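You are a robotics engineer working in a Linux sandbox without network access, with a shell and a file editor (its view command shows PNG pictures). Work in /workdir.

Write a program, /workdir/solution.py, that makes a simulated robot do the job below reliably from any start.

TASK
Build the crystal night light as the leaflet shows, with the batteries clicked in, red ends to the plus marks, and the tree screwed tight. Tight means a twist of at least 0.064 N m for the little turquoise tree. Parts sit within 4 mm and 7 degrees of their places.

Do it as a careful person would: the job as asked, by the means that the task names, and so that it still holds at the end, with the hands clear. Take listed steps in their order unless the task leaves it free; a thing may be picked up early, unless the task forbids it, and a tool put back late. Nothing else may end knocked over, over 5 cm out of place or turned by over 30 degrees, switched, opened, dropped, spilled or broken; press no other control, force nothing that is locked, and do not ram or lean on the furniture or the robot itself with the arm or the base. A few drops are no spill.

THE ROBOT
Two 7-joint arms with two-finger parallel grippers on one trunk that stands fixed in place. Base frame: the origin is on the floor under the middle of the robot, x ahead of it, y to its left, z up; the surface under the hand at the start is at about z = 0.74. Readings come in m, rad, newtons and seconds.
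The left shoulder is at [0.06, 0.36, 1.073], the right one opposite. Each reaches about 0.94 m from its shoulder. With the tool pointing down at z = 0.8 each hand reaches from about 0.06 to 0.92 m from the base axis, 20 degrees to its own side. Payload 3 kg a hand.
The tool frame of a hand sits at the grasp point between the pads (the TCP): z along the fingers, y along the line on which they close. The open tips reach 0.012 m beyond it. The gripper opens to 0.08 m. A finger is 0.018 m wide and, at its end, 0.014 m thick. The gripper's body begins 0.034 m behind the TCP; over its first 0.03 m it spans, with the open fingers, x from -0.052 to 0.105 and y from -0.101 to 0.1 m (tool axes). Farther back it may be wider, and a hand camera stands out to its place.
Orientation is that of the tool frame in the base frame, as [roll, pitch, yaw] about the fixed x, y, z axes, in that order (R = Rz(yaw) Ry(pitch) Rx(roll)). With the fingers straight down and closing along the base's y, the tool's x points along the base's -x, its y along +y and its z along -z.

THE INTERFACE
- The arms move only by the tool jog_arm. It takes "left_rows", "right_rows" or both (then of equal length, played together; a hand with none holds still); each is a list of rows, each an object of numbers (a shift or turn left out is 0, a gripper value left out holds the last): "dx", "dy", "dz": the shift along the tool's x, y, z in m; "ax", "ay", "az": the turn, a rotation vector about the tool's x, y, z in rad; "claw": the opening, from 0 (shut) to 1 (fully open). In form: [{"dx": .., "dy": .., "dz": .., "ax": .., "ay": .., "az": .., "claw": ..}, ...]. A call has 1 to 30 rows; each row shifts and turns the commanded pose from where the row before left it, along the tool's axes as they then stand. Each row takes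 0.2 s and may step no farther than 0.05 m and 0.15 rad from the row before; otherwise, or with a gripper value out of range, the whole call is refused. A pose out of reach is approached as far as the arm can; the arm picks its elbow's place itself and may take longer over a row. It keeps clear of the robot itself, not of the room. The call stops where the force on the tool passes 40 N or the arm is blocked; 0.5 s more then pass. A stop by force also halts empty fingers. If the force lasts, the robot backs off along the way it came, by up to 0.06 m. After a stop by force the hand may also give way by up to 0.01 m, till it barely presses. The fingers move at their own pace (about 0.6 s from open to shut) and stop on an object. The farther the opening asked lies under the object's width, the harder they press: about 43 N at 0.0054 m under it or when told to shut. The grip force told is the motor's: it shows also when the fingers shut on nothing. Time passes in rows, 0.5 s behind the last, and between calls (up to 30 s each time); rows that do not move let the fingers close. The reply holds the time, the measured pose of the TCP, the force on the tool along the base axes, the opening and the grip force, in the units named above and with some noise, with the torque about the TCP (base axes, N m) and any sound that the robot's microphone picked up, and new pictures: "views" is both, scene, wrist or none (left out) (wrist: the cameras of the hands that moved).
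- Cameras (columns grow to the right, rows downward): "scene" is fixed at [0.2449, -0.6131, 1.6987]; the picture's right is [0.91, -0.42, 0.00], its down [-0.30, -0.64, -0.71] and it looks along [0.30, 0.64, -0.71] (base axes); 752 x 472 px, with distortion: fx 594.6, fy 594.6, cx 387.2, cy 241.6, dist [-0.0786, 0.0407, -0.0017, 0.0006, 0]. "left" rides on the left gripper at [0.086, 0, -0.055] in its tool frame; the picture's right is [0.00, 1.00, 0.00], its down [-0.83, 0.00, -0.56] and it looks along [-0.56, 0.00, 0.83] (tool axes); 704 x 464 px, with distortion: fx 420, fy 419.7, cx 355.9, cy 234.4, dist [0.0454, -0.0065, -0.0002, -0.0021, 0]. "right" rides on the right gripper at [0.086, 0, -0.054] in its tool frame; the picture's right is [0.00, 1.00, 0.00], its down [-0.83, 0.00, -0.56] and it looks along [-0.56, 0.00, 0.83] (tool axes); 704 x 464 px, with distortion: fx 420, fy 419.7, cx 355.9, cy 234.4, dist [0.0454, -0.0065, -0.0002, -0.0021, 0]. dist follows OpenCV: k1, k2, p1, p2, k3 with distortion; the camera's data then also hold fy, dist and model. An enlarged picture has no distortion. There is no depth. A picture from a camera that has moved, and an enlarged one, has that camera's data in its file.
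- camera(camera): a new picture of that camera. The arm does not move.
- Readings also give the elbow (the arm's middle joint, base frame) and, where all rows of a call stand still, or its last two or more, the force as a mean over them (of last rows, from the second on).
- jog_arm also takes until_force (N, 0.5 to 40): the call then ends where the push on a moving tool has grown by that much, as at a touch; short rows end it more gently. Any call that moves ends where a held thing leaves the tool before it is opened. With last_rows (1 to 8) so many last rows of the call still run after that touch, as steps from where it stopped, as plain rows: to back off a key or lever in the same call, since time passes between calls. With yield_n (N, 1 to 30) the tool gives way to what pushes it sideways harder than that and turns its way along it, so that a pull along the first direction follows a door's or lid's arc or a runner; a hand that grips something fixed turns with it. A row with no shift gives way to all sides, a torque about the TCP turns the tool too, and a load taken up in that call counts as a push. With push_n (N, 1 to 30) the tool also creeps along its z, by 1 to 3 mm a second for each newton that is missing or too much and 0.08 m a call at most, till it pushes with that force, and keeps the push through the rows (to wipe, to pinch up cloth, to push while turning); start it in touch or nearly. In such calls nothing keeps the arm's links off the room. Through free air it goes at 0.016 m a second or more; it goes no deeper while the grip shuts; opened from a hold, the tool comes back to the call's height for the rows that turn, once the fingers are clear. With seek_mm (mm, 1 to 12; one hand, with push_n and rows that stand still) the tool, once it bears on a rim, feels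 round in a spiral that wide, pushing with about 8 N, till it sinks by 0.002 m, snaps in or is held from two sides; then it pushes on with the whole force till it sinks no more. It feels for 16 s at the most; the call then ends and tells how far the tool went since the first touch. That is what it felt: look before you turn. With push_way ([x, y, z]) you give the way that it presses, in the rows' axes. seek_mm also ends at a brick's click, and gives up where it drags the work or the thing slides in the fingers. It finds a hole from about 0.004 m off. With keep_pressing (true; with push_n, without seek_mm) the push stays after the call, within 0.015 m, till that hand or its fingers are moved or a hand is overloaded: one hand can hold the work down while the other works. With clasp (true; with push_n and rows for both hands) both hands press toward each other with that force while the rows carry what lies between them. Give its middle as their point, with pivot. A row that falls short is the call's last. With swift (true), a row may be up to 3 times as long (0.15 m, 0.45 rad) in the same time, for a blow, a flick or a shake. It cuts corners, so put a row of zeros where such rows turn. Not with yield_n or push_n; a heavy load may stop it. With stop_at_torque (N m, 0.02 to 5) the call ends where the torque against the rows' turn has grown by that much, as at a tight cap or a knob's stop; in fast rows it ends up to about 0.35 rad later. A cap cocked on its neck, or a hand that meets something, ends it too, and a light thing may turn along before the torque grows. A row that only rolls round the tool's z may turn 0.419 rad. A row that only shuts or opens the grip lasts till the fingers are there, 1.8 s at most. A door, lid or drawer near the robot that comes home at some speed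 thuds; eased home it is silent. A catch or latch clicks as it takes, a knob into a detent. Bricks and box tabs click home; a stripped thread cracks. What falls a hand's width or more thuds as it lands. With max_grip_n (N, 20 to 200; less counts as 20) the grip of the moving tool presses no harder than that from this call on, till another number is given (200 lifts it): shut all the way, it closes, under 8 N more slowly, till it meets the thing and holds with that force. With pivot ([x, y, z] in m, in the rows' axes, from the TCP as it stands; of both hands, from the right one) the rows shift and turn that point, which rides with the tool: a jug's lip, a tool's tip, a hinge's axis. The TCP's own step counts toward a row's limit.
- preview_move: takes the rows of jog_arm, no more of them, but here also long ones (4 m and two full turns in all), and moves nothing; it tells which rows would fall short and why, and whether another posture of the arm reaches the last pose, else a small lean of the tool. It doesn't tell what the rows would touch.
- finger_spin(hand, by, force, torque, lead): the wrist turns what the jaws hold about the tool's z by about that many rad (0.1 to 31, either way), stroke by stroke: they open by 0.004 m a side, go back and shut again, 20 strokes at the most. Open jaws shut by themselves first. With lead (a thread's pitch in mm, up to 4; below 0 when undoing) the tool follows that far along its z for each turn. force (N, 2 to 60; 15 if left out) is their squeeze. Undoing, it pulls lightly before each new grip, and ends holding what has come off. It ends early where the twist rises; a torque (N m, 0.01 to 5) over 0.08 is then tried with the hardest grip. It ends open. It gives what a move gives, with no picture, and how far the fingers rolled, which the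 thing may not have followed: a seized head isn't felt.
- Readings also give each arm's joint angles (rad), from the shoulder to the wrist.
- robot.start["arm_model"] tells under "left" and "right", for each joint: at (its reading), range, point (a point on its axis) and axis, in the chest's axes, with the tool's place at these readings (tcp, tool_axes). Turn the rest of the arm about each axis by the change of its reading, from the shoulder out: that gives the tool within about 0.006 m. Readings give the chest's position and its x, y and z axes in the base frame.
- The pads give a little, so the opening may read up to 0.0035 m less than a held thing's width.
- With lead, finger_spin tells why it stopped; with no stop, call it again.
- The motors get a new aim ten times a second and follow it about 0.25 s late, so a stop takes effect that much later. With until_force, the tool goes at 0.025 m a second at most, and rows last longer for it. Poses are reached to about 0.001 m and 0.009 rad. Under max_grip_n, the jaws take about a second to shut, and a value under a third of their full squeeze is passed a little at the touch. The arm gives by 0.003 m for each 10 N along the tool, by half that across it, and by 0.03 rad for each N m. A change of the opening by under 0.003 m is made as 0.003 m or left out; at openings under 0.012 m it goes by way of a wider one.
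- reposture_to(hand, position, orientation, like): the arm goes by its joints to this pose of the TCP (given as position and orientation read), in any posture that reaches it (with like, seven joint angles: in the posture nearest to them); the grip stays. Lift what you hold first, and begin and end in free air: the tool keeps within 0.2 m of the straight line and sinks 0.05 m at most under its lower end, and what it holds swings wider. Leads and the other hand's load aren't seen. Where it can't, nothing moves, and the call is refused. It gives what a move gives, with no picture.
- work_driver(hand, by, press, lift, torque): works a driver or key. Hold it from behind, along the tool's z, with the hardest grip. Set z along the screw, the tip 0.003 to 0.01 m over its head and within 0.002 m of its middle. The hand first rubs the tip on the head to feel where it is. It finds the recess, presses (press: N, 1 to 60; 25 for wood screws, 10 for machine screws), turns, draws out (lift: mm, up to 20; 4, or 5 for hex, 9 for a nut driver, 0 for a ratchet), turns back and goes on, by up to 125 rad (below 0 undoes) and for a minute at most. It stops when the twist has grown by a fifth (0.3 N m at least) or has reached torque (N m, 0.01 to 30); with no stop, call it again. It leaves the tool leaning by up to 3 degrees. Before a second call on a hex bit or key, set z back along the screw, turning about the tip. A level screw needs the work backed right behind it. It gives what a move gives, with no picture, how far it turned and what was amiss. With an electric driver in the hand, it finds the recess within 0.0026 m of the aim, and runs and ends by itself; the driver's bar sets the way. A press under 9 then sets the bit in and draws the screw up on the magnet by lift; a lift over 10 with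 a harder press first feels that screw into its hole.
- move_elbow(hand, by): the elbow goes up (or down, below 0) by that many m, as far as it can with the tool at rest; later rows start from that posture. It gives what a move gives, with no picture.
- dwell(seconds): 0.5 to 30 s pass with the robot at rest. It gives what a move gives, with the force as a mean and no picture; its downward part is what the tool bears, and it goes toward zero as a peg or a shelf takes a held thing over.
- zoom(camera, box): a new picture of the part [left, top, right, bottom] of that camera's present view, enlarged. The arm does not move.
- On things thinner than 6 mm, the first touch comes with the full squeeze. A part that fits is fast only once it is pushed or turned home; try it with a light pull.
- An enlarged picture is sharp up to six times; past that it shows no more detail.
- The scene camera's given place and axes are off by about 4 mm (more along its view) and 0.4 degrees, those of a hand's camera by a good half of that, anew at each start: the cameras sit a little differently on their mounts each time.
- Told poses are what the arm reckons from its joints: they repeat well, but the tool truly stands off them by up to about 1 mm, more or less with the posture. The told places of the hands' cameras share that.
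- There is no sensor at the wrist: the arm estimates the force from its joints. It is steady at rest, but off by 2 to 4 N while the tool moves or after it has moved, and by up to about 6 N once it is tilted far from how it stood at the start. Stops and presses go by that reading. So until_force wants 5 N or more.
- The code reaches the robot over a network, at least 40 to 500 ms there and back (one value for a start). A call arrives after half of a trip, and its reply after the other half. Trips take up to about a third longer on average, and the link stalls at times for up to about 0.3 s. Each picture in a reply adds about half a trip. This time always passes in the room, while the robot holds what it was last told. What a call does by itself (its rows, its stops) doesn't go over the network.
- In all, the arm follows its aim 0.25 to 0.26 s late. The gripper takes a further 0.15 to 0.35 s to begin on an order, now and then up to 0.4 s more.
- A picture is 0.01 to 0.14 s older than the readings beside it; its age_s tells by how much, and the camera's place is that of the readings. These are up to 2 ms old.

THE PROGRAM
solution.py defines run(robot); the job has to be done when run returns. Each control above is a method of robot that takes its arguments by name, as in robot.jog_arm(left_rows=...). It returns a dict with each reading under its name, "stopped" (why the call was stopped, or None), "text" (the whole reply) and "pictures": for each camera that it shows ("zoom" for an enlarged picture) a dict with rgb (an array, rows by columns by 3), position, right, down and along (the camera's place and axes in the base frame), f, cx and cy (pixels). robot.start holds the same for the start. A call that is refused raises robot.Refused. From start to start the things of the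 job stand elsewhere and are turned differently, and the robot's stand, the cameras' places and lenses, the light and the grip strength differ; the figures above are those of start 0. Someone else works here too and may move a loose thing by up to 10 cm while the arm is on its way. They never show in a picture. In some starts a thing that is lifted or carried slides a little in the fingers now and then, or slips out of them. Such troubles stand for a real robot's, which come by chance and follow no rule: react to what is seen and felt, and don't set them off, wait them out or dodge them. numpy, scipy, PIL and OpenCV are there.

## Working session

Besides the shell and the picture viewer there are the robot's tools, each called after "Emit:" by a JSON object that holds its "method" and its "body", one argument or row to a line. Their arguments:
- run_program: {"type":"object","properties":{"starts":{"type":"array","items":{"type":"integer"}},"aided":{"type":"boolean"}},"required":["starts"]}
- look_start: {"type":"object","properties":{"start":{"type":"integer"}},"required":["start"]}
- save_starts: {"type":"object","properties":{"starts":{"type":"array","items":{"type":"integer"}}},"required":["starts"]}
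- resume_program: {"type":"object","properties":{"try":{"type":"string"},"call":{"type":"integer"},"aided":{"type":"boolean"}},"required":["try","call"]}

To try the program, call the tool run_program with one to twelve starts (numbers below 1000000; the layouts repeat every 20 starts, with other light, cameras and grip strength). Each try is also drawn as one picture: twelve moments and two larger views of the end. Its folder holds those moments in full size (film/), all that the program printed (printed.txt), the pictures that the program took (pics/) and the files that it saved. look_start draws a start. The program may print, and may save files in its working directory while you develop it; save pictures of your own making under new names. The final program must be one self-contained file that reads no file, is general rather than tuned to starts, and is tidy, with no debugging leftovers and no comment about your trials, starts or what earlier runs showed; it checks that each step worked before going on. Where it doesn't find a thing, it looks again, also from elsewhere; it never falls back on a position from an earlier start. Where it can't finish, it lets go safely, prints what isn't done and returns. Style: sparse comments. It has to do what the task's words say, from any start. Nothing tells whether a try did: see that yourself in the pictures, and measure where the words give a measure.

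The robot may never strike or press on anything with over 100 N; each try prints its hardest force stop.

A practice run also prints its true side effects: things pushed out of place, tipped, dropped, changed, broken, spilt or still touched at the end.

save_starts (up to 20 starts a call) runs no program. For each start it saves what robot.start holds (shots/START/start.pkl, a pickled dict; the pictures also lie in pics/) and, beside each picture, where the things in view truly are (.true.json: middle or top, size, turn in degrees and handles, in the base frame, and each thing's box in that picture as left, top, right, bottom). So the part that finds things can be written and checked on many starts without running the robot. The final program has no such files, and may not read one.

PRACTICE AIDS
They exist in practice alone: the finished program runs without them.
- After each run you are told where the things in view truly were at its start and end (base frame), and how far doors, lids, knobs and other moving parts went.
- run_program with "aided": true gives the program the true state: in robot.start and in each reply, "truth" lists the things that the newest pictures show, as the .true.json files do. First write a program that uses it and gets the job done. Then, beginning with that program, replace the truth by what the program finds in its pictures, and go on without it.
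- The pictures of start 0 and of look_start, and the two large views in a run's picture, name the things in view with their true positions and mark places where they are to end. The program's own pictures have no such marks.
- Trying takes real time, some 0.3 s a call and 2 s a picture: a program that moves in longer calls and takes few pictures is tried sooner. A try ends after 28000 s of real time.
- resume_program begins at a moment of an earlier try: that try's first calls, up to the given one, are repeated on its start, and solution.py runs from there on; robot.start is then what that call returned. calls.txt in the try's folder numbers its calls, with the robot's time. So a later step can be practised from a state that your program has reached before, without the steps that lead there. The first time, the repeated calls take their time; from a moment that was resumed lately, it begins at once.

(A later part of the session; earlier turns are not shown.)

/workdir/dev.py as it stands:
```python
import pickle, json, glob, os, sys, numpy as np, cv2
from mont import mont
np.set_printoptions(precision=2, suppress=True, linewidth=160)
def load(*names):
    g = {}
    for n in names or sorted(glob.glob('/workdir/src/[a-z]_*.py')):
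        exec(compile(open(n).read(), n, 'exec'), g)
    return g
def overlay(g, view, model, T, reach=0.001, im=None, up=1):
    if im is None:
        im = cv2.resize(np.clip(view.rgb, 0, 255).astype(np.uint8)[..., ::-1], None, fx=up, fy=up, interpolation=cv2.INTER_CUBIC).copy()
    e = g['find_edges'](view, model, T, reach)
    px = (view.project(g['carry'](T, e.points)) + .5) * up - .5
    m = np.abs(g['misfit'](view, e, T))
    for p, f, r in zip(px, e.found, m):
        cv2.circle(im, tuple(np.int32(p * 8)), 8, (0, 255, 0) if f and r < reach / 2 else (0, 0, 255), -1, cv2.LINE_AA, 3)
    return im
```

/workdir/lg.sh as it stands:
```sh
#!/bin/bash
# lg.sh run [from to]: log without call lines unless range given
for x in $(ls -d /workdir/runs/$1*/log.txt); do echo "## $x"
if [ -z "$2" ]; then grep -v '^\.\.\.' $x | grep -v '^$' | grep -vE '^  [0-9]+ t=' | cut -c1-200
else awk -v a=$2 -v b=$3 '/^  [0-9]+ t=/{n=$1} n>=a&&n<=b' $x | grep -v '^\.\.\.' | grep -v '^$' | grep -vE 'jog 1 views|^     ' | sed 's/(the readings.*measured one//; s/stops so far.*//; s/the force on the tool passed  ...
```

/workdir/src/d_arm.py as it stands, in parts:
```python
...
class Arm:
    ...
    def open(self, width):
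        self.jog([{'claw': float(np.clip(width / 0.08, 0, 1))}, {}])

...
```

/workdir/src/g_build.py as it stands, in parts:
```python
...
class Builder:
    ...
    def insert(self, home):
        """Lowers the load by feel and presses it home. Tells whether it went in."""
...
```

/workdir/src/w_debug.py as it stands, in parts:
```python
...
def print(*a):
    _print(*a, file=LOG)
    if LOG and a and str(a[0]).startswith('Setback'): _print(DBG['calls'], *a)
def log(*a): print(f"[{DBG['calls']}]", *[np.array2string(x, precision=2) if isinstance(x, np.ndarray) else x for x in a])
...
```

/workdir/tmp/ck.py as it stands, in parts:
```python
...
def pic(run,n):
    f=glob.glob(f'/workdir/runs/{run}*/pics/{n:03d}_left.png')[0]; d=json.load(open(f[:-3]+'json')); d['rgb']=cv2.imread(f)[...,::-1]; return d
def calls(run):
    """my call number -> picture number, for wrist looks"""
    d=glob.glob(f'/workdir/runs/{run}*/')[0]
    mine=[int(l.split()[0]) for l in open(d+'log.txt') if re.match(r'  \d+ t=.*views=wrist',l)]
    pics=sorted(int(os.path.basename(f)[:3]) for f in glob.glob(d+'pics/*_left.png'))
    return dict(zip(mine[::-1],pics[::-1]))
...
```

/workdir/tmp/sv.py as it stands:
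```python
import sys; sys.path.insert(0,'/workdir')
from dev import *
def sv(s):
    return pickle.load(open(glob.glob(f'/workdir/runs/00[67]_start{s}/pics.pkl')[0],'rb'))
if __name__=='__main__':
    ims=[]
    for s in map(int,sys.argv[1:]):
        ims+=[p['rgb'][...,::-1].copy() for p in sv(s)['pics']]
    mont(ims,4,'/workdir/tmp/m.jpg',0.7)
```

Emit:
{"method": "run_program", "body": {
  "starts": [54,55,56,57,58,59,66]
}}

```text
start 54: the program ran to its end; ended at 1133 s after 508 calls; force stops 0; side effects: none; picture: runs/034_start54/film.png
truly, at the start (base frame, m): weighted lamp base middle [0.561, 0.213, 0.764], turned -10.0 degrees; green lamp board middle [0.393, 0.286, 0.746], turned -8.0 degrees; lamp cover middle [0.53, 0.443, 0.775], turned 128.0 degrees; rose quartz crystal middle [0.513, 0.332, 0.759], turned -148.0 degrees; rose quartz crystal middle [0.666, 0.103, 0.759], turned 14.0 degrees; rose quartz crystal middle [0.357, 0.212, 0.759], turned -150.0 degrees; rose quartz crystal middle [0.517, 0.097, 0.759], turned 108.0 degrees; clear case middle [0.748, 0.401, 0.822], turned -21.0 degrees; blue battery middle [0.383, 0.282, 0.76], turned 52.0 degrees; blue battery middle [0.364, -0.064, 0.747], turned -6.0 degrees; blue battery middle [0.416, 0.111, 0.747], turned 159.0 degrees; little turquoise tree middle [0.561, -0.092, 0.761], turned 95.0 degrees; battery rest middle [0.426, 0.025, 0.748], turned -90.0 degrees; crystal block middle [0.556, 0.0, 0.748], turned -90.0 degrees; stand shelf middle [0.406, -0.265, 0.758], turned -90.0 degrees; stand shelf middle [0.484, -0.265, 0.758], turned -90.0 degrees
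truly, at the end (base frame, m): weighted lamp base middle [0.561, 0.213, 0.764], turned -10.0 degrees; lamp cover middle [0.56, 0.213, 0.793], turned 80.0 degrees; rose quartz crystal middle [0.533, 0.251, 0.818], turned -130.0 degrees; rose quartz crystal middle [0.586, 0.175, 0.818], turned -10.0 degrees; rose quartz crystal middle [0.599, 0.239, 0.818], turned -130.0 degrees; rose quartz crystal middle [0.523, 0.186, 0.818], turned 110.0 degrees; clear case middle [0.561, 0.214, 0.84], turned -10.0 degrees; little turquoise tree middle [0.56, 0.213, 0.855], turned 128.0 degrees; stepped side middle [0.533, -0.651, 0.85], turned -90.0 degrees; walnut stand base middle [0.533, -0.5, 0.749], turned -90.0 degrees; stepped side middle [0.533, -0.699, 0.85], turned -90.0 degrees; slotted block middle [0.534, -0.675, 0.75], turned -90.0 degrees; leaflet middle [0.822, 0.076, 0.873], turned -100.0 degrees; orange carnelian tree middle [0.421, -0.765, 0.772], turned -90.0 degrees; purple amethyst tree middle [0.501, -0.765, 0.772], turned -90.0 degrees; stand shelf middle [0.484, -0.265, 0.758], turned -90.0 degrees
332 Setback: the arm was stopped: stopped (left hand): the held thing left the tool; the commanded pose is now the measured one
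368 Setback: the tree is not where it was

start 55: the program ran to its end; ended at 879 s after 451 calls; force stops 0; side effects: none; picture: runs/034_start55/film.png
truly, at the start (base frame, m): weighted lamp base middle [0.538, 0.169, 0.764], turned -97.0 degrees; green lamp board middle [0.34, 0.225, 0.746], turned 94.0 degrees; lamp cover middle [0.409, 0.361, 0.775], turned -63.0 degrees; rose quartz crystal middle [0.411, 0.142, 0.759], turned 140.0 degrees; rose quartz crystal middle [0.409, 0.2, 0.759], turned -9.0 degrees; rose quartz crystal middle [0.374, 0.149, 0.759], turned 76.0 degrees; rose quartz crystal middle [0.453, -0.106, 0.759], turned 25.0 degrees; clear case middle [0.683, 0.419, 0.822], turned 12.0 degrees; blue battery middle [0.295, 0.108, 0.747], turned -118.0 degrees; blue battery middle [0.556, -0.087, 0.747], turned 27.0 degrees; blue battery middle [0.291, 0.013, 0.747], turned 121.0 degrees; little turquoise tree middle [0.34, -0.07, 0.761], turned 48.0 degrees; green sign middle [0.581, -0.265, 0.779], turned -90.0 degrees; stand shelf middle [0.512, -0.265, 0.758], turned -90.0 degrees; shelf rest middle [0.461, -0.265, 0.754], turned -90.0 degrees; stand shelf middle [0.434, -0.265, 0.758], turned -90.0 degrees
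truly, at the end (base frame, m): weighted lamp base middle [0.538, 0.169, 0.764], turned -96.0 degrees; lamp cover middle [0.538, 0.168, 0.793], turned -96.0 degrees; rose quartz crystal middle [0.502, 0.139, 0.818], turned 174.0 degrees; rose quartz crystal middle [0.509, 0.204, 0.818], turned -66.0 degrees; rose quartz crystal middle [0.575, 0.198, 0.818], turned 114.0 degrees; rose quartz crystal middle [0.568, 0.132, 0.818], turned 54.0 degrees; clear case middle [0.538, 0.168, 0.84], turned -5.0 degrees; little turquoise tree middle [0.538, 0.168, 0.855], turned 78.0 degrees; stepped side middle [0.483, -0.651, 0.85], turned -90.0 degrees; stepped side middle [0.483, -0.699, 0.85], turned -90.0 degrees; walnut stand base middle [0.483, -0.5, 0.749], turned -90.0 degrees; slotted block middle [0.484, -0.675, 0.75], turned -90.0 degrees; purple amethyst tree middle [0.451, -0.765, 0.772], turned -90.0 degrees; stand shelf middle [0.434, -0.265, 0.758], turned -90.0 degrees; orange carnelian tree middle [0.371, -0.765, 0.772], turned -90.0 degrees; green sign middle [0.581, -0.265, 0.779], turned -90.0 degrees
42 Setback: the hand was stopped: stopped in row 1 (left hand): the held thing left the tool; the commanded pose is now the measured one

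start 56: the program ran to its end; ended at 862 s after 458 calls; force stops 0; side effects: none; picture: runs/034_start56/film.png
truly, at the start (base frame, m): weighted lamp base middle [0.362, 0.141, 0.764], turned 3.0 degrees; green lamp board middle [0.345, 0.41, 0.746], turned 155.0 degrees; lamp cover middle [0.531, 0.323, 0.775], turned -98.0 degrees; rose quartz crystal middle [0.577, -0.05, 0.759], turned -9.0 degrees; rose quartz crystal middle [0.527, 0.043, 0.759], turned -150.0 degrees; rose quartz crystal middle [0.495, 0.225, 0.759], turned -119.0 degrees; rose quartz crystal middle [0.26, 0.084, 0.759], turned -63.0 degrees; clear case middle [0.686, 0.402, 0.822], turned -70.0 degrees; blue battery middle [0.422, -0.107, 0.747], turned -76.0 degrees; blue battery middle [0.257, 0.028, 0.747], turned 89.0 degrees; blue battery middle [0.259, 0.19, 0.747], turned 86.0 degrees; little turquoise tree middle [0.317, -0.071, 0.761], turned 64.0 degrees; crystal block middle [0.456, 0.0, 0.748], turned -90.0 degrees; battery rest middle [0.326, 0.025, 0.748], turned -90.0 degrees; stand shelf middle [0.384, -0.265, 0.758], turned -90.0 degrees; stand shelf middle [0.462, -0.265, 0.758], turned -90.0 degrees
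truly, at the end (base frame, m): weighted lamp base middle [0.363, 0.141, 0.764], turned 3.0 degrees; lamp cover middle [0.363, 0.141, 0.793], turned -86.0 degrees; rose quartz crystal middle [0.332, 0.106, 0.818], turned -29.0 degrees; rose quartz crystal middle [0.393, 0.176, 0.818], turned -155.0 degrees; rose quartz crystal middle [0.398, 0.11, 0.818], turned -147.0 degrees; rose quartz crystal middle [0.328, 0.171, 0.818], turned -82.0 degrees; clear case middle [0.363, 0.141, 0.84], turned -86.0 degrees; little turquoise tree middle [0.363, 0.141, 0.855], turned 26.0 degrees; stepped side middle [0.433, -0.651, 0.85], turned -90.0 degrees; stepped side middle [0.433, -0.699, 0.85], turned -90.0 degrees; walnut stand base middle [0.433, -0.5, 0.749], turned -90.0 degrees; leaflet middle [0.72, -0.43, 0.873], turned -90.0 degrees; slotted block middle [0.434, -0.675, 0.75], turned -90.0 degrees; green sign middle [0.531, -0.265, 0.779], turned -90.0 degrees; purple amethyst tree middle [0.401, -0.765, 0.772], turned -90.0 degrees; stand shelf middle [0.462, -0.265, 0.758], turned -90.0 degrees

start 57: the program ran to its end; ended at 933 s after 473 calls; force stops 0; side effects: none; picture: runs/034_start57/film.png
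truly, at the start (base frame, m): weighted lamp base middle [0.425, 0.279, 0.764], turned -87.0 degrees; green lamp board middle [0.296, 0.425, 0.746], turned -91.0 degrees; lamp cover middle [0.428, 0.431, 0.775], turned 177.0 degrees; rose quartz crystal middle [0.297, 0.018, 0.759], turned -61.0 degrees; rose quartz crystal middle [0.566, 0.199, 0.759], turned 75.0 degrees; rose quartz crystal middle [0.541, 0.165, 0.759], turned -89.0 degrees; rose quartz crystal middle [0.269, 0.077, 0.759], turned 123.0 degrees; clear case middle [0.579, 0.517, 0.822], turned 93.0 degrees; blue battery middle [0.538, 0.295, 0.747], turned -121.0 degrees; blue battery middle [0.494, 0.005, 0.747], turned -46.0 degrees; blue battery middle [0.331, 0.27, 0.747], turned -97.0 degrees; little turquoise tree middle [0.274, 0.264, 0.761], turned -39.0 degrees; leaflet middle [0.727, 0.137, 0.873], turned -100.0 degrees; green sign middle [0.531, -0.165, 0.779], turned -90.0 degrees; stand shelf middle [0.462, -0.165, 0.758], turned -90.0 degrees; leaflet middle [0.72, -0.33, 0.873], turned -90.0 degrees
truly, at the end (base frame, m): weighted lamp base middle [0.424, 0.278, 0.764], turned -87.0 degrees; lamp cover middle [0.425, 0.278, 0.793], turned -176.0 degrees; rose quartz crystal middle [0.456, 0.313, 0.818], turned 4.0 degrees; rose quartz crystal middle [0.394, 0.244, 0.818], turned 122.0 degrees; rose quartz crystal middle [0.46, 0.248, 0.818], turned -116.0 degrees; rose quartz crystal middle [0.39, 0.309, 0.818], turned -176.0 degrees; clear case middle [0.425, 0.278, 0.84], turned 93.0 degrees; little turquoise tree middle [0.425, 0.278, 0.855], turned 169.0 degrees; stepped side middle [0.433, -0.551, 0.85], turned -90.0 degrees; stepped side middle [0.433, -0.599, 0.85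], turned -90.0 degrees; slotted block middle [0.434, -0.575, 0.75], turned -90.0 degrees; purple amethyst tree middle [0.401, -0.665, 0.772], turned -90.0 degrees; walnut stand base middle [0.433, -0.4, 0.749], turned -90.0 degrees; leaflet middle [0.72, -0.33, 0.873], turned -90.0 degrees; leaflet middle [0.727, 0.137, 0.873], turned -100.0 degrees; crystal block middle [0.456, 0.1, 0.748], turned -90.0 degrees
198 Setback: the hand was stopped: stopped in row 2 (left hand): the held thing left the tool; the commanded pose is now the measured one
435 Setback: the arm was stopped: stopped (left hand): the held thing left the tool; the commanded pose is now the measured one

start 58: the program ran to its end; ended at 1026 s after 534 calls; force stops 1, the hardest at 40 N; side effects: none; picture: runs/034_start58/film.png
truly, at the start (base frame, m): weighted lamp base middle [0.33, 0.185, 0.764], turned -96.0 degrees; green lamp board middle [0.319, 0.411, 0.746], turned -70.0 degrees; lamp cover middle [0.529, 0.271, 0.775], turned -171.0 degrees; rose quartz crystal middle [0.342, 0.323, 0.759], turned 57.0 degrees; rose quartz crystal middle [0.581, -0.045, 0.759], turned 138.0 degrees; rose quartz crystal middle [0.568, 0.106, 0.759], turned 139.0 degrees; rose quartz crystal middle [0.435, 0.249, 0.759], turned -63.0 degrees; clear case middle [0.573, 0.464, 0.822], turned 87.0 degrees; blue battery middle [0.526, 0.15, 0.747], turned 78.0 degrees; blue battery middle [0.289, 0.04, 0.747], turned -166.0 degrees; blue battery middle [0.305, 0.437, 0.749], turned 14.0 degrees; little turquoise tree middle [0.281, -0.021, 0.761], turned 83.0 degrees; crystal block middle [0.456, 0.05, 0.748], turned -90.0 degrees; battery rest middle [0.326, 0.075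, 0.748], turned -90.0 degrees; stand shelf middle [0.384, -0.215, 0.758], turned -90.0 degrees; stand shelf middle [0.462, -0.215, 0.758], turned -90.0 degrees
truly, at the end (base frame, m): weighted lamp base middle [0.328, 0.185, 0.764], turned -97.0 degrees; lamp cover middle [0.328, 0.185, 0.793], turned 174.0 degrees; rose quartz crystal middle [0.299, 0.221, 0.818], turned -66.0 degrees; rose quartz crystal middle [0.291, 0.155, 0.818], turned 173.0 degrees; rose quartz crystal middle [0.357, 0.148, 0.818], turned 113.0 degrees; rose quartz crystal middle [0.365, 0.214, 0.818], turned -66.0 degrees; clear case middle [0.329, 0.184, 0.84], turned 83.0 degrees; little turquoise tree middle [0.328, 0.185, 0.855], turned 7.0 degrees; stepped side middle [0.433, -0.601, 0.85], turned -90.0 degrees; stepped side middle [0.433, -0.649, 0.85], turned -90.0 degrees; walnut stand base middle [0.433, -0.45, 0.749], turned -90.0 degrees; slotted block middle [0.434, -0.625, 0.75], turned -90.0 degrees; purple amethyst tree middle [0.401, -0.715, 0.772], turned -90.0 degrees; leaflet middle [0.72, -0.38, 0.873], turned -90.0 degrees; leaflet middle [0.726, 0.173, 0.873], turned -92.0 degrees; crystal block middle [0.456, 0.05, 0.748], turned -90.0 degrees
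51 Setback: the battery slipped out of the fingers
112 Setback: the battery does not keep its place
137 Setback: the fingers missed the battery

start 59: the program ran to its end; ended at 822 s after 408 calls; force stops 0; side effects: none; picture: runs/034_start59/film.png
truly, at the start (base frame, m): weighted lamp base middle [0.551, 0.145, 0.764], turned -90.0 degrees; green lamp board middle [0.486, 0.368, 0.746], turned -146.0 degrees; lamp cover middle [0.645, 0.296, 0.775], turned -69.0 degrees; rose quartz crystal middle [0.433, 0.186, 0.759], turned -146.0 degrees; rose quartz crystal middle [0.443, -0.087, 0.759], turned 159.0 degrees; rose quartz crystal middle [0.684, -0.133, 0.759], turned -129.0 degrees; rose quartz crystal middle [0.519, -0.091, 0.759], turned -100.0 degrees; clear case middle [0.841, 0.406, 0.822], turned -8.0 degrees; blue battery middle [0.404, 0.107, 0.747], turned -19.0 degrees; blue battery middle [0.687, 0.065, 0.747], turned -86.0 degrees; blue battery middle [0.475, 0.01, 0.759], turned 65.0 degrees; little turquoise tree middle [0.576, -0.104, 0.761], turned 109.0 degrees; green sign middle [0.681, -0.265, 0.779], turned -90.0 degrees; stand shelf middle [0.534, -0.265, 0.758], turned -90.0 degrees; stand shelf middle [0.612, -0.265, 0.758], turned -90.0 degrees; shelf rest middle [0.561, -0.265, 0.754], turned -90.0 degrees
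truly, at the end (base frame, m): weighted lamp base middle [0.551, 0.143, 0.764], turned -90.0 degrees; lamp cover middle [0.551, 0.143, 0.793], turned -90.0 degrees; rose quartz crystal middle [0.518, 0.176, 0.818], turned -179.0 degrees; rose quartz crystal middle [0.519, 0.11, 0.818], turned -179.0 degrees; rose quartz crystal middle [0.584, 0.176, 0.818], turned -59.0 degrees; rose quartz crystal middle [0.585, 0.11, 0.818], turned -60.0 degrees; clear case middle [0.551, 0.143, 0.84], turned 0.0 degrees; little turquoise tree middle [0.551, 0.143, 0.855], turned -8.0 degrees; stepped side middle [0.583, -0.651, 0.85], turned -90.0 degrees; walnut stand base middle [0.583, -0.5, 0.749], turned -90.0 degrees; stepped side middle [0.583, -0.699, 0.85], turned -90.0 degrees; slotted block middle [0.584, -0.675, 0.75], turned -90.0 degrees; orange carnelian tree middle [0.471, -0.765, 0.772], turned -90.0 degrees; stand shelf middle [0.456, -0.265, 0.758], turned -90.0 degrees; leaflet middle [0.862, 0.037, 0.873], turned -80.0 degrees; stand shelf middle [0.534, -0.265, 0.758], turned -90.0 degrees

start 66: the program ran to its end; ended at 1043 s after 631 calls; force stops 0; side effects: none; picture: runs/034_start66/film.png
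truly, at the start (base frame, m): weighted lamp base middle [0.47, 0.161, 0.764], turned 118.0 degrees; green lamp board middle [0.304, 0.365, 0.746], turned 163.0 degrees; lamp cover middle [0.446, 0.402, 0.775], turned -168.0 degrees; rose quartz crystal middle [0.251, 0.073, 0.759], turned -144.0 degrees; rose quartz crystal middle [0.287, 0.252, 0.759], turned -90.0 degrees; rose quartz crystal middle [0.427, -0.09, 0.759], turned 46.0 degrees; rose quartz crystal middle [0.548, 0.012, 0.747], turned -14.0 degrees; clear case middle [0.668, 0.43, 0.822], turned 84.0 degrees; blue battery middle [0.241, -0.092, 0.747], turned -85.0 degrees; blue battery middle [0.498, -0.098, 0.747], turned 69.0 degrees; blue battery middle [0.279, 0.361, 0.749], turned 86.0 degrees; little turquoise tree middle [0.325, 0.151, 0.761], turned 101.0 degrees; green sign middle [0.531, -0.265, 0.779], turned -90.0 degrees; stand shelf middle [0.462, -0.265, 0.758], turned -90.0 degrees; shelf rest middle [0.411, -0.265, 0.754], turned -90.0 degrees; stand shelf middle [0.384, -0.265, 0.758], turned -90.0 degrees
truly, at the end (base frame, m): weighted lamp base middle [0.469, 0.161, 0.764], turned 118.0 degrees; lamp cover middle [0.469, 0.16, 0.793], turned 118.0 degrees; rose quartz crystal middle [0.456, 0.115, 0.818], turned -122.0 degrees; rose quartz crystal middle [0.425, 0.173, 0.818], turned -62.0 degrees; rose quartz crystal middle [0.514, 0.146, 0.818], turned 59.0 degrees; rose quartz crystal middle [0.483, 0.204, 0.818], turned 112.0 degrees; clear case middle [0.668, 0.43, 0.822], turned 84.0 degrees; little turquoise tree middle [0.397, -0.006, 0.778], turned -129.0 degrees; stepped side middle [0.433, -0.651, 0.85], turned -90.0 degrees; stepped side middle [0.433,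 -0.699, 0.85], turned -90.0 degrees; walnut stand base middle [0.433, -0.5, 0.749], turned -90.0 degrees; leaflet middle [0.72, -0.43, 0.873], turned -90.0 degrees; slotted block middle [0.434, -0.675, 0.75], turned -90.0 degrees; leaflet middle [0.718, 0.114, 0.873], turned -76.0 degrees; green sign middle [0.531, -0.265, 0.779], turned -90.0 degrees; purple amethyst tree middle [0.401, -0.765, 0.772], turned -90.0 degrees
222 Setback: the hand was stopped: stopped in row 2 (left hand): the held thing left the tool; the commanded pose is now the measured one
410 Setback: the hand was stopped: stopped in row 2 (left hand): the held thing left the tool; the commanded pose is now the measured one
437 Setback: the tree is not where it was
456 Setback: the tree is not where it was
473 Setback: the tree is not where it was
485 Setback: no tree is seen
508 Setback: the tree is not where it was
523 Setback: the tree is not where it was
539 Setback: the tree is not where it was
558 Setback: the tree is not where it was
575 Setback: the tree is not where it was
587 Setback: no tree is seen
602 Setback: the tree is not where it was
617 Setback: the tree is not where it was
629 Setback: no tree is seen
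```

```bash
cd /workdir; python sm.py 034_start66 | cut -c1-200 | tail -42; W=200 ./lg.sh 034_start66 398 440 | grep -v 'rep L0' | cut -c1-170; grep -n 'tree m=' runs/034_start66/log.txt | cut -c1-150
```

```text
57 battery c3.0 l0 w14 h5.4 <snap> h-0.6 S0.89/1.4
[106] calibration [ 1.81 0.49 -0.07 -1.97 -0.78 0.19 -0.71 1.33 0. 0. 0. -1.66] [0.81 0.93 0.86 0.84]
106 battery_R c13.2 l20 w14 load0.86/2.5/1 load0.95/1.5/3 h3.5 h1.0 <snap> top-0.5 S0.88/1.2
151 board c3.8 l20 w17 h-0.3 h-0.3 S0.94/0.5
180 cover c1.1 l0 w24 h-0.4 h-0.5 S0.99/0.4
208 crystal c1.0 l0 w14
212 crystal c0.9 l0 w14
Setback: the hand was stopped: stopped in row 2 (left hand): the held thing left the tool; the commanded pose 
234 crystal c0.9 l0 w14 h0.0 h0.0 S0.88/1.1
261 crystal c1.6 l0 w14 h0.1 h0.0 S0.88/0.3
290 crystal c3.1 l20 w14 h0.4 h0.4 S0.86/0.8
316 crystal c2.8 l0 w16
339 crystal c10.0 l24 w16 load0.63/0.9/0 h3.5 h3.4 S0.83/0.8
372 tree c4.2 l35 w50
400 tree c0.7 l0 w50
Setback: the hand was stopped: stopped in row 2 (left hand): the held thing left the tool; the commanded pose 
[422] glance True cov 0.95/0 blo 0.67/1 res 0.49/1 cas 0.87/0 tre 0.22/6
432 tree c4.3 l42 w50 insp0.27
Setback: the tree is not where it was
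451 tree c4.3 l42 w50 insp0.27
Setback: the tree is not where it was
470 tree c4.4 l35 w50 insp0.22
Setback: the tree is not where it was
Setback: no tree is seen
[495] glance True cov 0.93/0 blo 0.64/1 res 0.57/2 cas 0.92/1 tre 0.22/1
505 tree c4.4 l35 w50 insp0.23
Setback: the tree is not where it was
520 tree c4.4 l35 w50 insp0.24
Setback: the tree is not where it was
535 tree c4.2 l42 w50 insp0.27
Setback: the tree is not where it was
553 tree c4.3 l42 w50 insp0.29
Setback: the tree is not where it was
572 tree c4.4 l35 w50 insp0.22
Setback: the tree is not where it was
Setback: no tree is seen
599 tree c4.4 l35 w50 insp0.26
Setback: the tree is not where it was
614 tree c4.4 l35 w50 insp0.23
Setback: the tree is not where it was
Setback: no tree is seen
[631] END due tree
## /workdir/runs/034_start66/log.txt
  398 t=665.2 jog L1 views=wrist p=[ 460.9  195.2 1150.9] F=[-0.4 -1.2 -0.6] w=62.2 g=0    
[398] glance False
  400 t=667.7 jog L1 views=wrist p=[496.4 160.4 961.7] F=[ 1.2 -2.5 -1.7] w=62.2 g=0    
[400] carrier 0.93 [ 0.48 -0.09  0.    0.    0.   -0.08]
[400] upright [0.75 0.76 0.76 0.05 0.39 0.44 0.1 ] [-0.07  0.24 -0.06  2.37  0.77  1.47]
[400] upright [0.75 0.75 0.14 0.05 0.24 0.   0.36] [ 0.14 -0.09  0.    1.31  0.53  0.33]
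[400] upright [0.77 0.11 0.11 0.14 0.14 0.14 0.14] [-0.3  -0.04  0.06  1.33  1.74  1.62]
[400] upright [0.75 0.22 0.32 0.17 0.05 0.15 0.24] [ 0.05 -0.03 -0.01  1.98  0.59 -4.77]
[400] == take tree 0.7 [328.65 -79.05 774.  ] lean 0 0.05 0.066
  402 t=671.5 jog L2  p=[328.4 -78.9 857.9] F=[ 0.9 -0.9 -0.3] w=66.2 g=0    
  403 t=672.3 jog L1 views=wrist p=[328.4 -78.9 857.9] F=[ 0.9 -0.8 -0.3] w=66.2 g=0    
[403] inspect tree False [0.74] [0.46 0.75 0.   0.   0.   0.  ]
  404 t=674.3 jog L6  p=[329.  -78.8 825.7] F=[-0.4  0.4  0.5] w=66.2 g=0    
  405 t=675.1 jog L1 views=wrist p=[329.  -78.8 826. ] F=[-0.1  0.3  0.7] w=66.2 g=0    
[405] inspect tree False [0.75] [-0.14 -0.02  0.    0.    0.    0.  ]
  406 t=676.7 jog L4 until=9 p=[329.5 -78.3 814.5] F=[ 0.3 -0.7  0.2] w=66.2 g=0    
  407 t=678.6 jog L7 until=9 p=[328.4 -78.9 798.1] F=[ 1.  -0.3 -1.7] w=66.2 g=0    
  408 t=680.2 jog L3 max_g=28 p=[328.4 -79.  798.2] F=[ 0.9 -0.4 -1.6] w=51.4 g=28    
  409 t=681.6 jog L4  p=[328.5 -78.3 813.2] F=[ 0.  -2.2 -1.2] w=51.4 g=27    
  410 t=682.9 jog L2  p=[328.3 -77.9 838.2] F=[ 1.2 -0.6 -0.8] w=36.0 g=0   row 2: the held thing left the tool; the commanded pose is now the measured one 
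Setback: the hand was stopped: stopped in row 2 (left hand): the held thing left the tool; the commanded pose is now the measured one
  411 t=684.3 jog L4  p=[328.2 -78.  857.7] F=[ 1.1 -1.7 -0.5] w=0.0 g=14    
  414 t=688.2 jog L1 views=wrist p=[ 379.7   -4.8 1186.4] F=[ 0.6 -0.5 -1.5] w=0.0 g=15    
  416 t=690.5 jog L1 views=wrist p=[ 519.8   55.2 1186.4] F=[ 1.2 -1.7 -0.5] w=0.0 g=14    
  418 t=694.5 jog L1 views=wrist p=[ 557.7  374.9 1192.9] F=[ 0.1 -0.8 -0.3] w=0.0 g=15    
  420 t=697.7 jog L1 views=wrist p=[ 380.5  334.8 1187.1] F=[-0.2 -2.1 -0.4] w=0.0 g=14    
  422 t=703.6 jog L1 views=wrist p=[ 460.3  194.8 1151.1] F=[-0.5 -0.4 -0.3] w=0.0 g=15    
[422] glance True cov 0.95/0 blo 0.67/1 res 0.49/1 cas 0.87/0 tre 0.22/6
  424 t=706.0 jog L1 views=wrist p=[ 409.7  294.9 1136.5] F=[ 0.6 -0.8 -1. ] w=0.0 g=14    
  426 t=708.7 jog L1 views=wrist p=[ 588.3  334.8 1143.4] F=[-0.1 -0.2 -0.5] w=0.0 g=15    
  428 t=712.7 jog L1 views=wrist p=[ 549.9   14.7 1136.3] F=[-1.  -1.3 -0.9] w=0.0 g=15    
  430 t=715.0 jog L1 views=wrist p=[ 409.9  -44.7 1136.2] F=[-1.  -1.4 -0.9] w=0.0 g=14    
  432 t=719.5 jog L1 views=wrist p=[497.3 160.  962.1] F=[-1.  -1.  -1.6] w=0.0 g=15    
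[432] carrier 0.94 [-0.49  0.    0.    0.    0.    0.03]
[432] upright [0.75 0.4  0.31 0.   0.33 0.33 0.2 ] [ 0.08 -0.03 -0.01  1.49  0.49  0.48]
[432] upright [0.7  0.7  0.29 0.05 0.19 0.   0.33] [ 0.23 -0.14 -0.01  1.3   0.41  0.28]
[432] upright [0.77 0.11 0.76 0.14 0.14 0.09 0.1 ] [-0.16 -0.05  0.05  1.34  1.61  2.98]
[432] upright [0.75 0.28 0.22 0.17 0.04 0.15 0.29] [ 0.1  -0.07 -0.02  1.82  0.81 -4.77]
[432] == take tree 4.3 [436.38 -22.15 760.93] lean 42 0.05 0.066
  436 t=727.4 jog L2  p=[393.5 -11.1 824. ] F=[ 2.3 -0.3 -0.2] w=66.4 g=0    
  437 t=728.1 jog L1 views=wrist p=[393.5 -11.1 824. ] F=[ 2.4 -0.3 -0.3] w=66.4 g=0    
[437] inspect tree True [0.27] [0.59 0.51 0.08 1.6  4.26 1.96]
Setback: the tree is not where it was
42:     tree m=0.67 [324.1 151.7 760.9] yaw -78.5 lean 75.3 
346:     tree m=0.76 [324.7 151.8 760.9] yaw -79.2 lean 75.3 
628:     tree m=0.28 [397.8  -5.9 760.9] yaw -24.7 lean 75.3 
681:     tree m=0.34 [436.7 -21.6 760.9] yaw 159.8 lean 75.3 
726:     tree m=0.31 [395.1  -1.2 760.9] yaw -29.5 lean 75.3 
767:     tree m=0.00 [395.1  -1.2 760.9] yaw -29.5 lean 75.3 
803:     tree m=0.28 [398.4  -3.4 760.9] yaw -30.4 lean 75.3 
852:     tree m=0.33 [394.6  -2.  760.9] yaw -27.6 lean 75.3 
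893:     tree m=0.35 [437.2 -18.1 760.9] yaw 164.7 lean 75.3 
937:     tree m=0.26 [435.2 -26.3 760.9] yaw 151.8 lean 75.3 
982:     tree m=0.31 [393.9  -4.  760.9] yaw -23.0 lean 75.3 
1023:     tree m=0.00 [393.9  -4.  760.9] yaw -23.0 lean 75.3 
1059:     tree m=0.30 [397.7  -3.8 760.9] yaw -33.4 lean 75.3 
1100:     tree m=0.34 [393.8  -4.  760.9] yaw -22.8 lean 75.3 
1141:     tree m=0.00 [393.8  -4.  760.9] yaw -22.8 lean 75.3 
1168:     tree m=0.00 [393.8  -4.  760.9] yaw -22.8 lean 75.3 
```

```bash
cd /workdir/runs/034_start66; ls ov_43[0-9]* ov_41* ov_42* | head -30; python - <<'EOF'
import sys; sys.path.insert(0,'/workdir/tmp')
from ck import *
import builtins
c=calls('034_start66'); builtins.print({k:c[k] for k in (414,416,428,430,437,456)})
ims=[pic('034_start66',c[k])['rgb'][...,::-1] for k in (414,416,437,456)]
cv2.imwrite('/workdir/tmp/m.png',np.vstack([np.hstack(ims[:2]),np.hstack(ims[2:])]))
EOF
```

```text
ov_422_92.jpg
ov_432_93.jpg
ov_437_94.jpg
{414: 462, 416: 465, 428: 477, 430: 479, 437: 487, 456: 506}ls: cannot access 'ov_41*': No such file or directory
```

View /workdir/tmp/m.png

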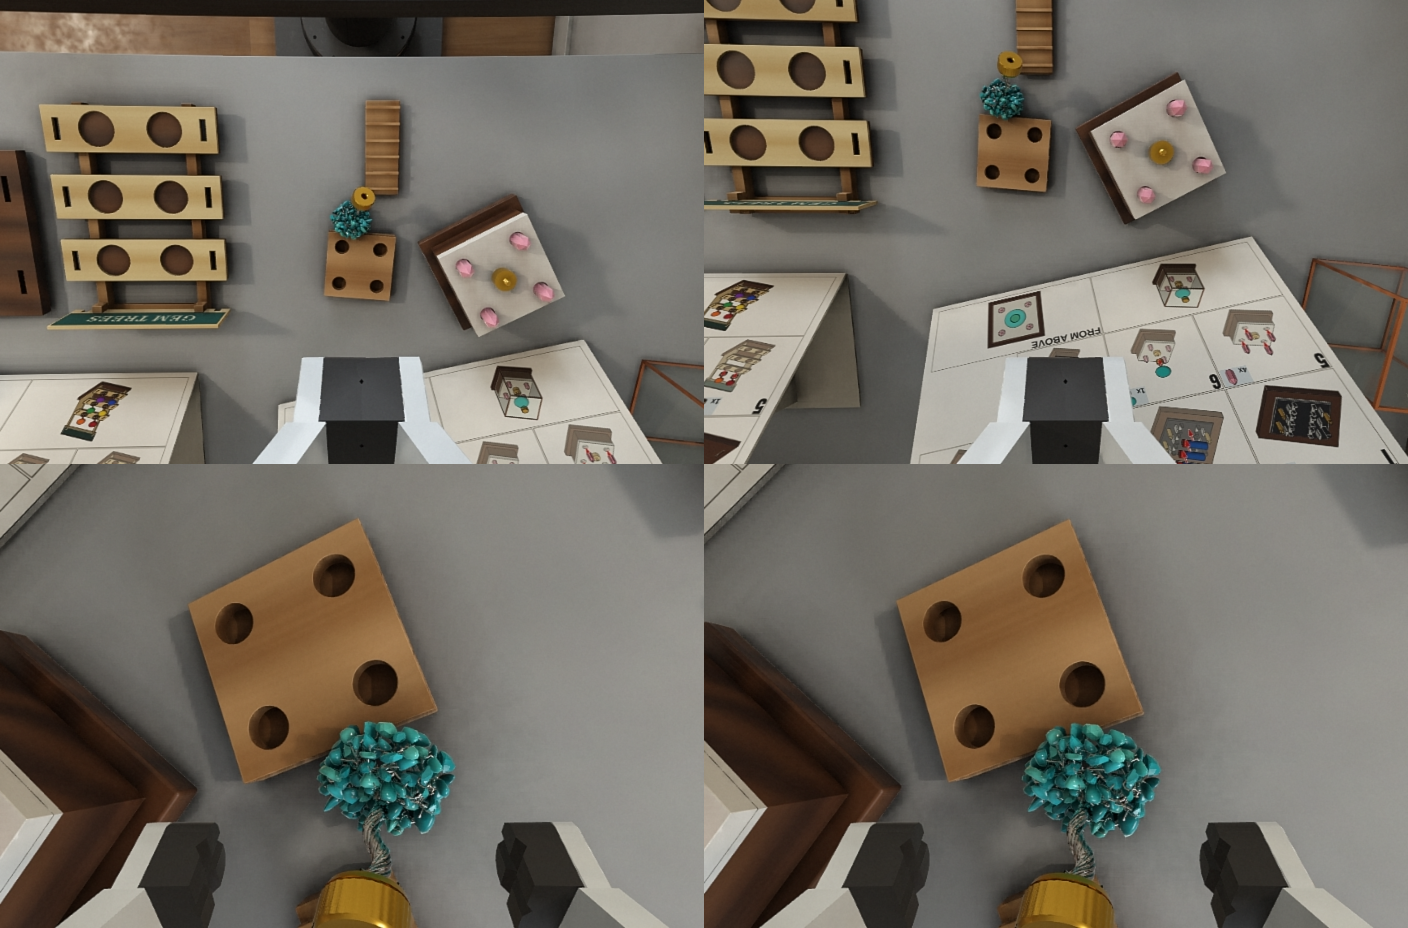

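```bash
cd /workdir; for d in runs/0{15,19,20,22,23,29,31,34}_*/; do awk -v d=$(basename $d) '/== take/{k=$4; split($0,a,"take "); split(a[2],b," "); k=b[1]} /^Setback.*(left the tool|slipped)/{printf "%s:%s%s ", substr(d,2,2) "/" substr(d,10), k, ($0~/arm was stopped|slipped/?"*":"")}' $d/log.txt 2>/dev/null; done; echo; python sm.py 034_start58 | cut -c1-200 | head -24; python sm.py 034_start54 | cut -c1-200 | tail -14
```

```text
15/24:battery 15/24:battery* 15/24:battery* 15/24:battery* 19/27:battery 19/27:battery* 20/29:cover 20/32:cover* 22/27:tree 22/27:tree* 22/27:case* 29/45:crystal 34/54:tree* 34/55:battery 34/57:cover 34/57:case* 34/58:battery* 34/66:crystal 34/66:tree 
## 034_start58
W-27
[37] calibration [-0.04 -0.94 2.18 -3.69 1.71 -0.32 -0.11 2.54 0. 0. 0. -3.88] [0.73 0.94 0.86 0.52]
39 battery c2.9 l0 w14 insp0.57
Setback: the battery slipped out of the fingers
63 battery c2.9 l0 w14 load0.85/2.7/0 h5.5 <snap> h0.0 S0.89/0.8
95 battery c7.0 l10 w14
100 battery c6.5 l32 w14
106 battery c6.1 l10 w14
Setback: the battery does not keep its place
125 battery c6.7 l20 w50 insp0.58 insp0.48 !!40N@136
Setback: the fingers missed the battery
151 battery c5.0 l10 w14 h4.6 <snap> h-0.1 S0.92/2.1
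180 battery c7.5 l20 w14
184 battery c6.3 l32 w14 load0.67/0.2/0 load0.67/0.2/0
207 battery c4.6 l20 w14 load0.9/1.0/3 h3.9 <snap> h-0.4 E61/147@230 S0.87/0.4
234 board c3.3 l20 w25 insp0.49 load0.69/1.1/0 h-0.5 h-0.9 S0.96/0.7
266 cover c2.0 l10 w24 h-0.7 h-1.0 S0.99/0.3
295 crystal c1.5 l0 w14
299 crystal c1.5 l0 w14 h-0.6 h-0.6 S0.88/0.7
325 crystal c2.0 l10 w14
329 crystal c2.0 l10 w14 h-0.3 h-0.4 S0.87/0.9
356 crystal c3.1 l10 w14
361 crystal c3.3 l20 w14 h-0.1 h-0.1 S0.85/0.4
146 cover c1.2 l0 w24 load0.94/2.8/2 h-0.0 h-0.2 S0.99/0.6
176 crystal c0.9 l0 w14 h-0.3 h-0.3 S0.88/0.5
204 crystal c0.9 l0 w14 h-0.6 h-0.7 S0.88/0.1
232 crystal c1.2 l0 w14 h-0.3 h-0.5 S0.88/0.3
261 crystal c1.9 l0 w14 h-0.5 h-0.6 S0.88/0.9
293 tree c5.0 l24 w50
320 tree c0.8 l0 w50 dq0.41@332
Setback: the arm was stopped: stopped (left hand): the held thing left the tool; the commanded pose is now the
345 tree c6.1 l55 w25 insp0.45 insp0.34
Setback: the tree is not where it was
381 tree c5.4 l28 w50
410 tree c0.8 l0 w50 h4.1 h4.0 rolled18.8T S0.74/1.0
468 case c1.0 l0 w23 car0.48 h5.7 seek h4.4 E69/77@492 load0.95/4.7/0 h-0.1 h-0.1 S0.9/0.4
[508] END due None
```

```bash
cd /workdir; python - <<'EOF'
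import re,glob,collections,numpy as np
d=collections.defaultdict(list)
for f in glob.glob('runs/0[23][0-9]_*/log.txt'):
    if f[5:8] not in ('022','023','029','031','034'): continue
    for m in re.finditer(r'^     (\w+) m=([\d.]+)',open(f).read(),re.M):
        if m[2]!='1.00': d[m[1]].append(float(m[2]))
for k,v in d.items(): print(k,len(v),np.percentile(v,[0,2,5,10,25,50,90]).round(2))
EOF
cat tmp/sv.py | head -40; ls runs/006_start0 runs/034_start66 | grep -v ov_
```

```text
leaflet 216 [0.34 0.34 0.35 0.38 0.43 0.55 0.74]
stand 122 [0.65 0.67 0.7  0.7  0.72 0.77 0.8 ]
block 122 [0.59 0.67 0.68 0.71 0.81 0.86 0.92]
rest 122 [0.   0.29 0.38 0.4  0.53 0.64 0.82]
cover 58 [0.81 0.81 0.83 0.85 0.87 0.89 0.93]
case 127 [0.56 0.65 0.7  0.73 0.75 0.79 0.83]
board 56 [0.5  0.52 0.55 0.56 0.59 0.68 0.76]
tree 125 [0.   0.   0.28 0.34 0.59 0.71 0.8 ]
battery 144 [0.34 0.45 0.59 0.64 0.73 0.78 0.87]
crystal 242 [0.   0.49 0.62 0.66 0.74 0.8  0.85]
base 155 [0.36 0.42 0.42 0.42 0.56 0.62 0.79]
import sys; sys.path.insert(0,'/workdir')
from dev import *
def sv(s):
    return pickle.load(open(glob.glob(f'/workdir/runs/00[67]_start{s}/pics.pkl')[0],'rb'))
if __name__=='__main__':
    ims=[]
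    for s in map(int,sys.argv[1:]):
        ims+=[p['rgb'][...,::-1].copy() for p in sv(s)['pics']]
    mont(ims,4,'/workdir/tmp/m.jpg',0.7)
runs/006_start0:
calls.txt
film
film.png
pics
pics.pkl
printed.txt
solution.py

runs/034_start66:
calls.txt
ck.pkl
film
film.png
log.txt
pics
printed.txt
solution.py
```

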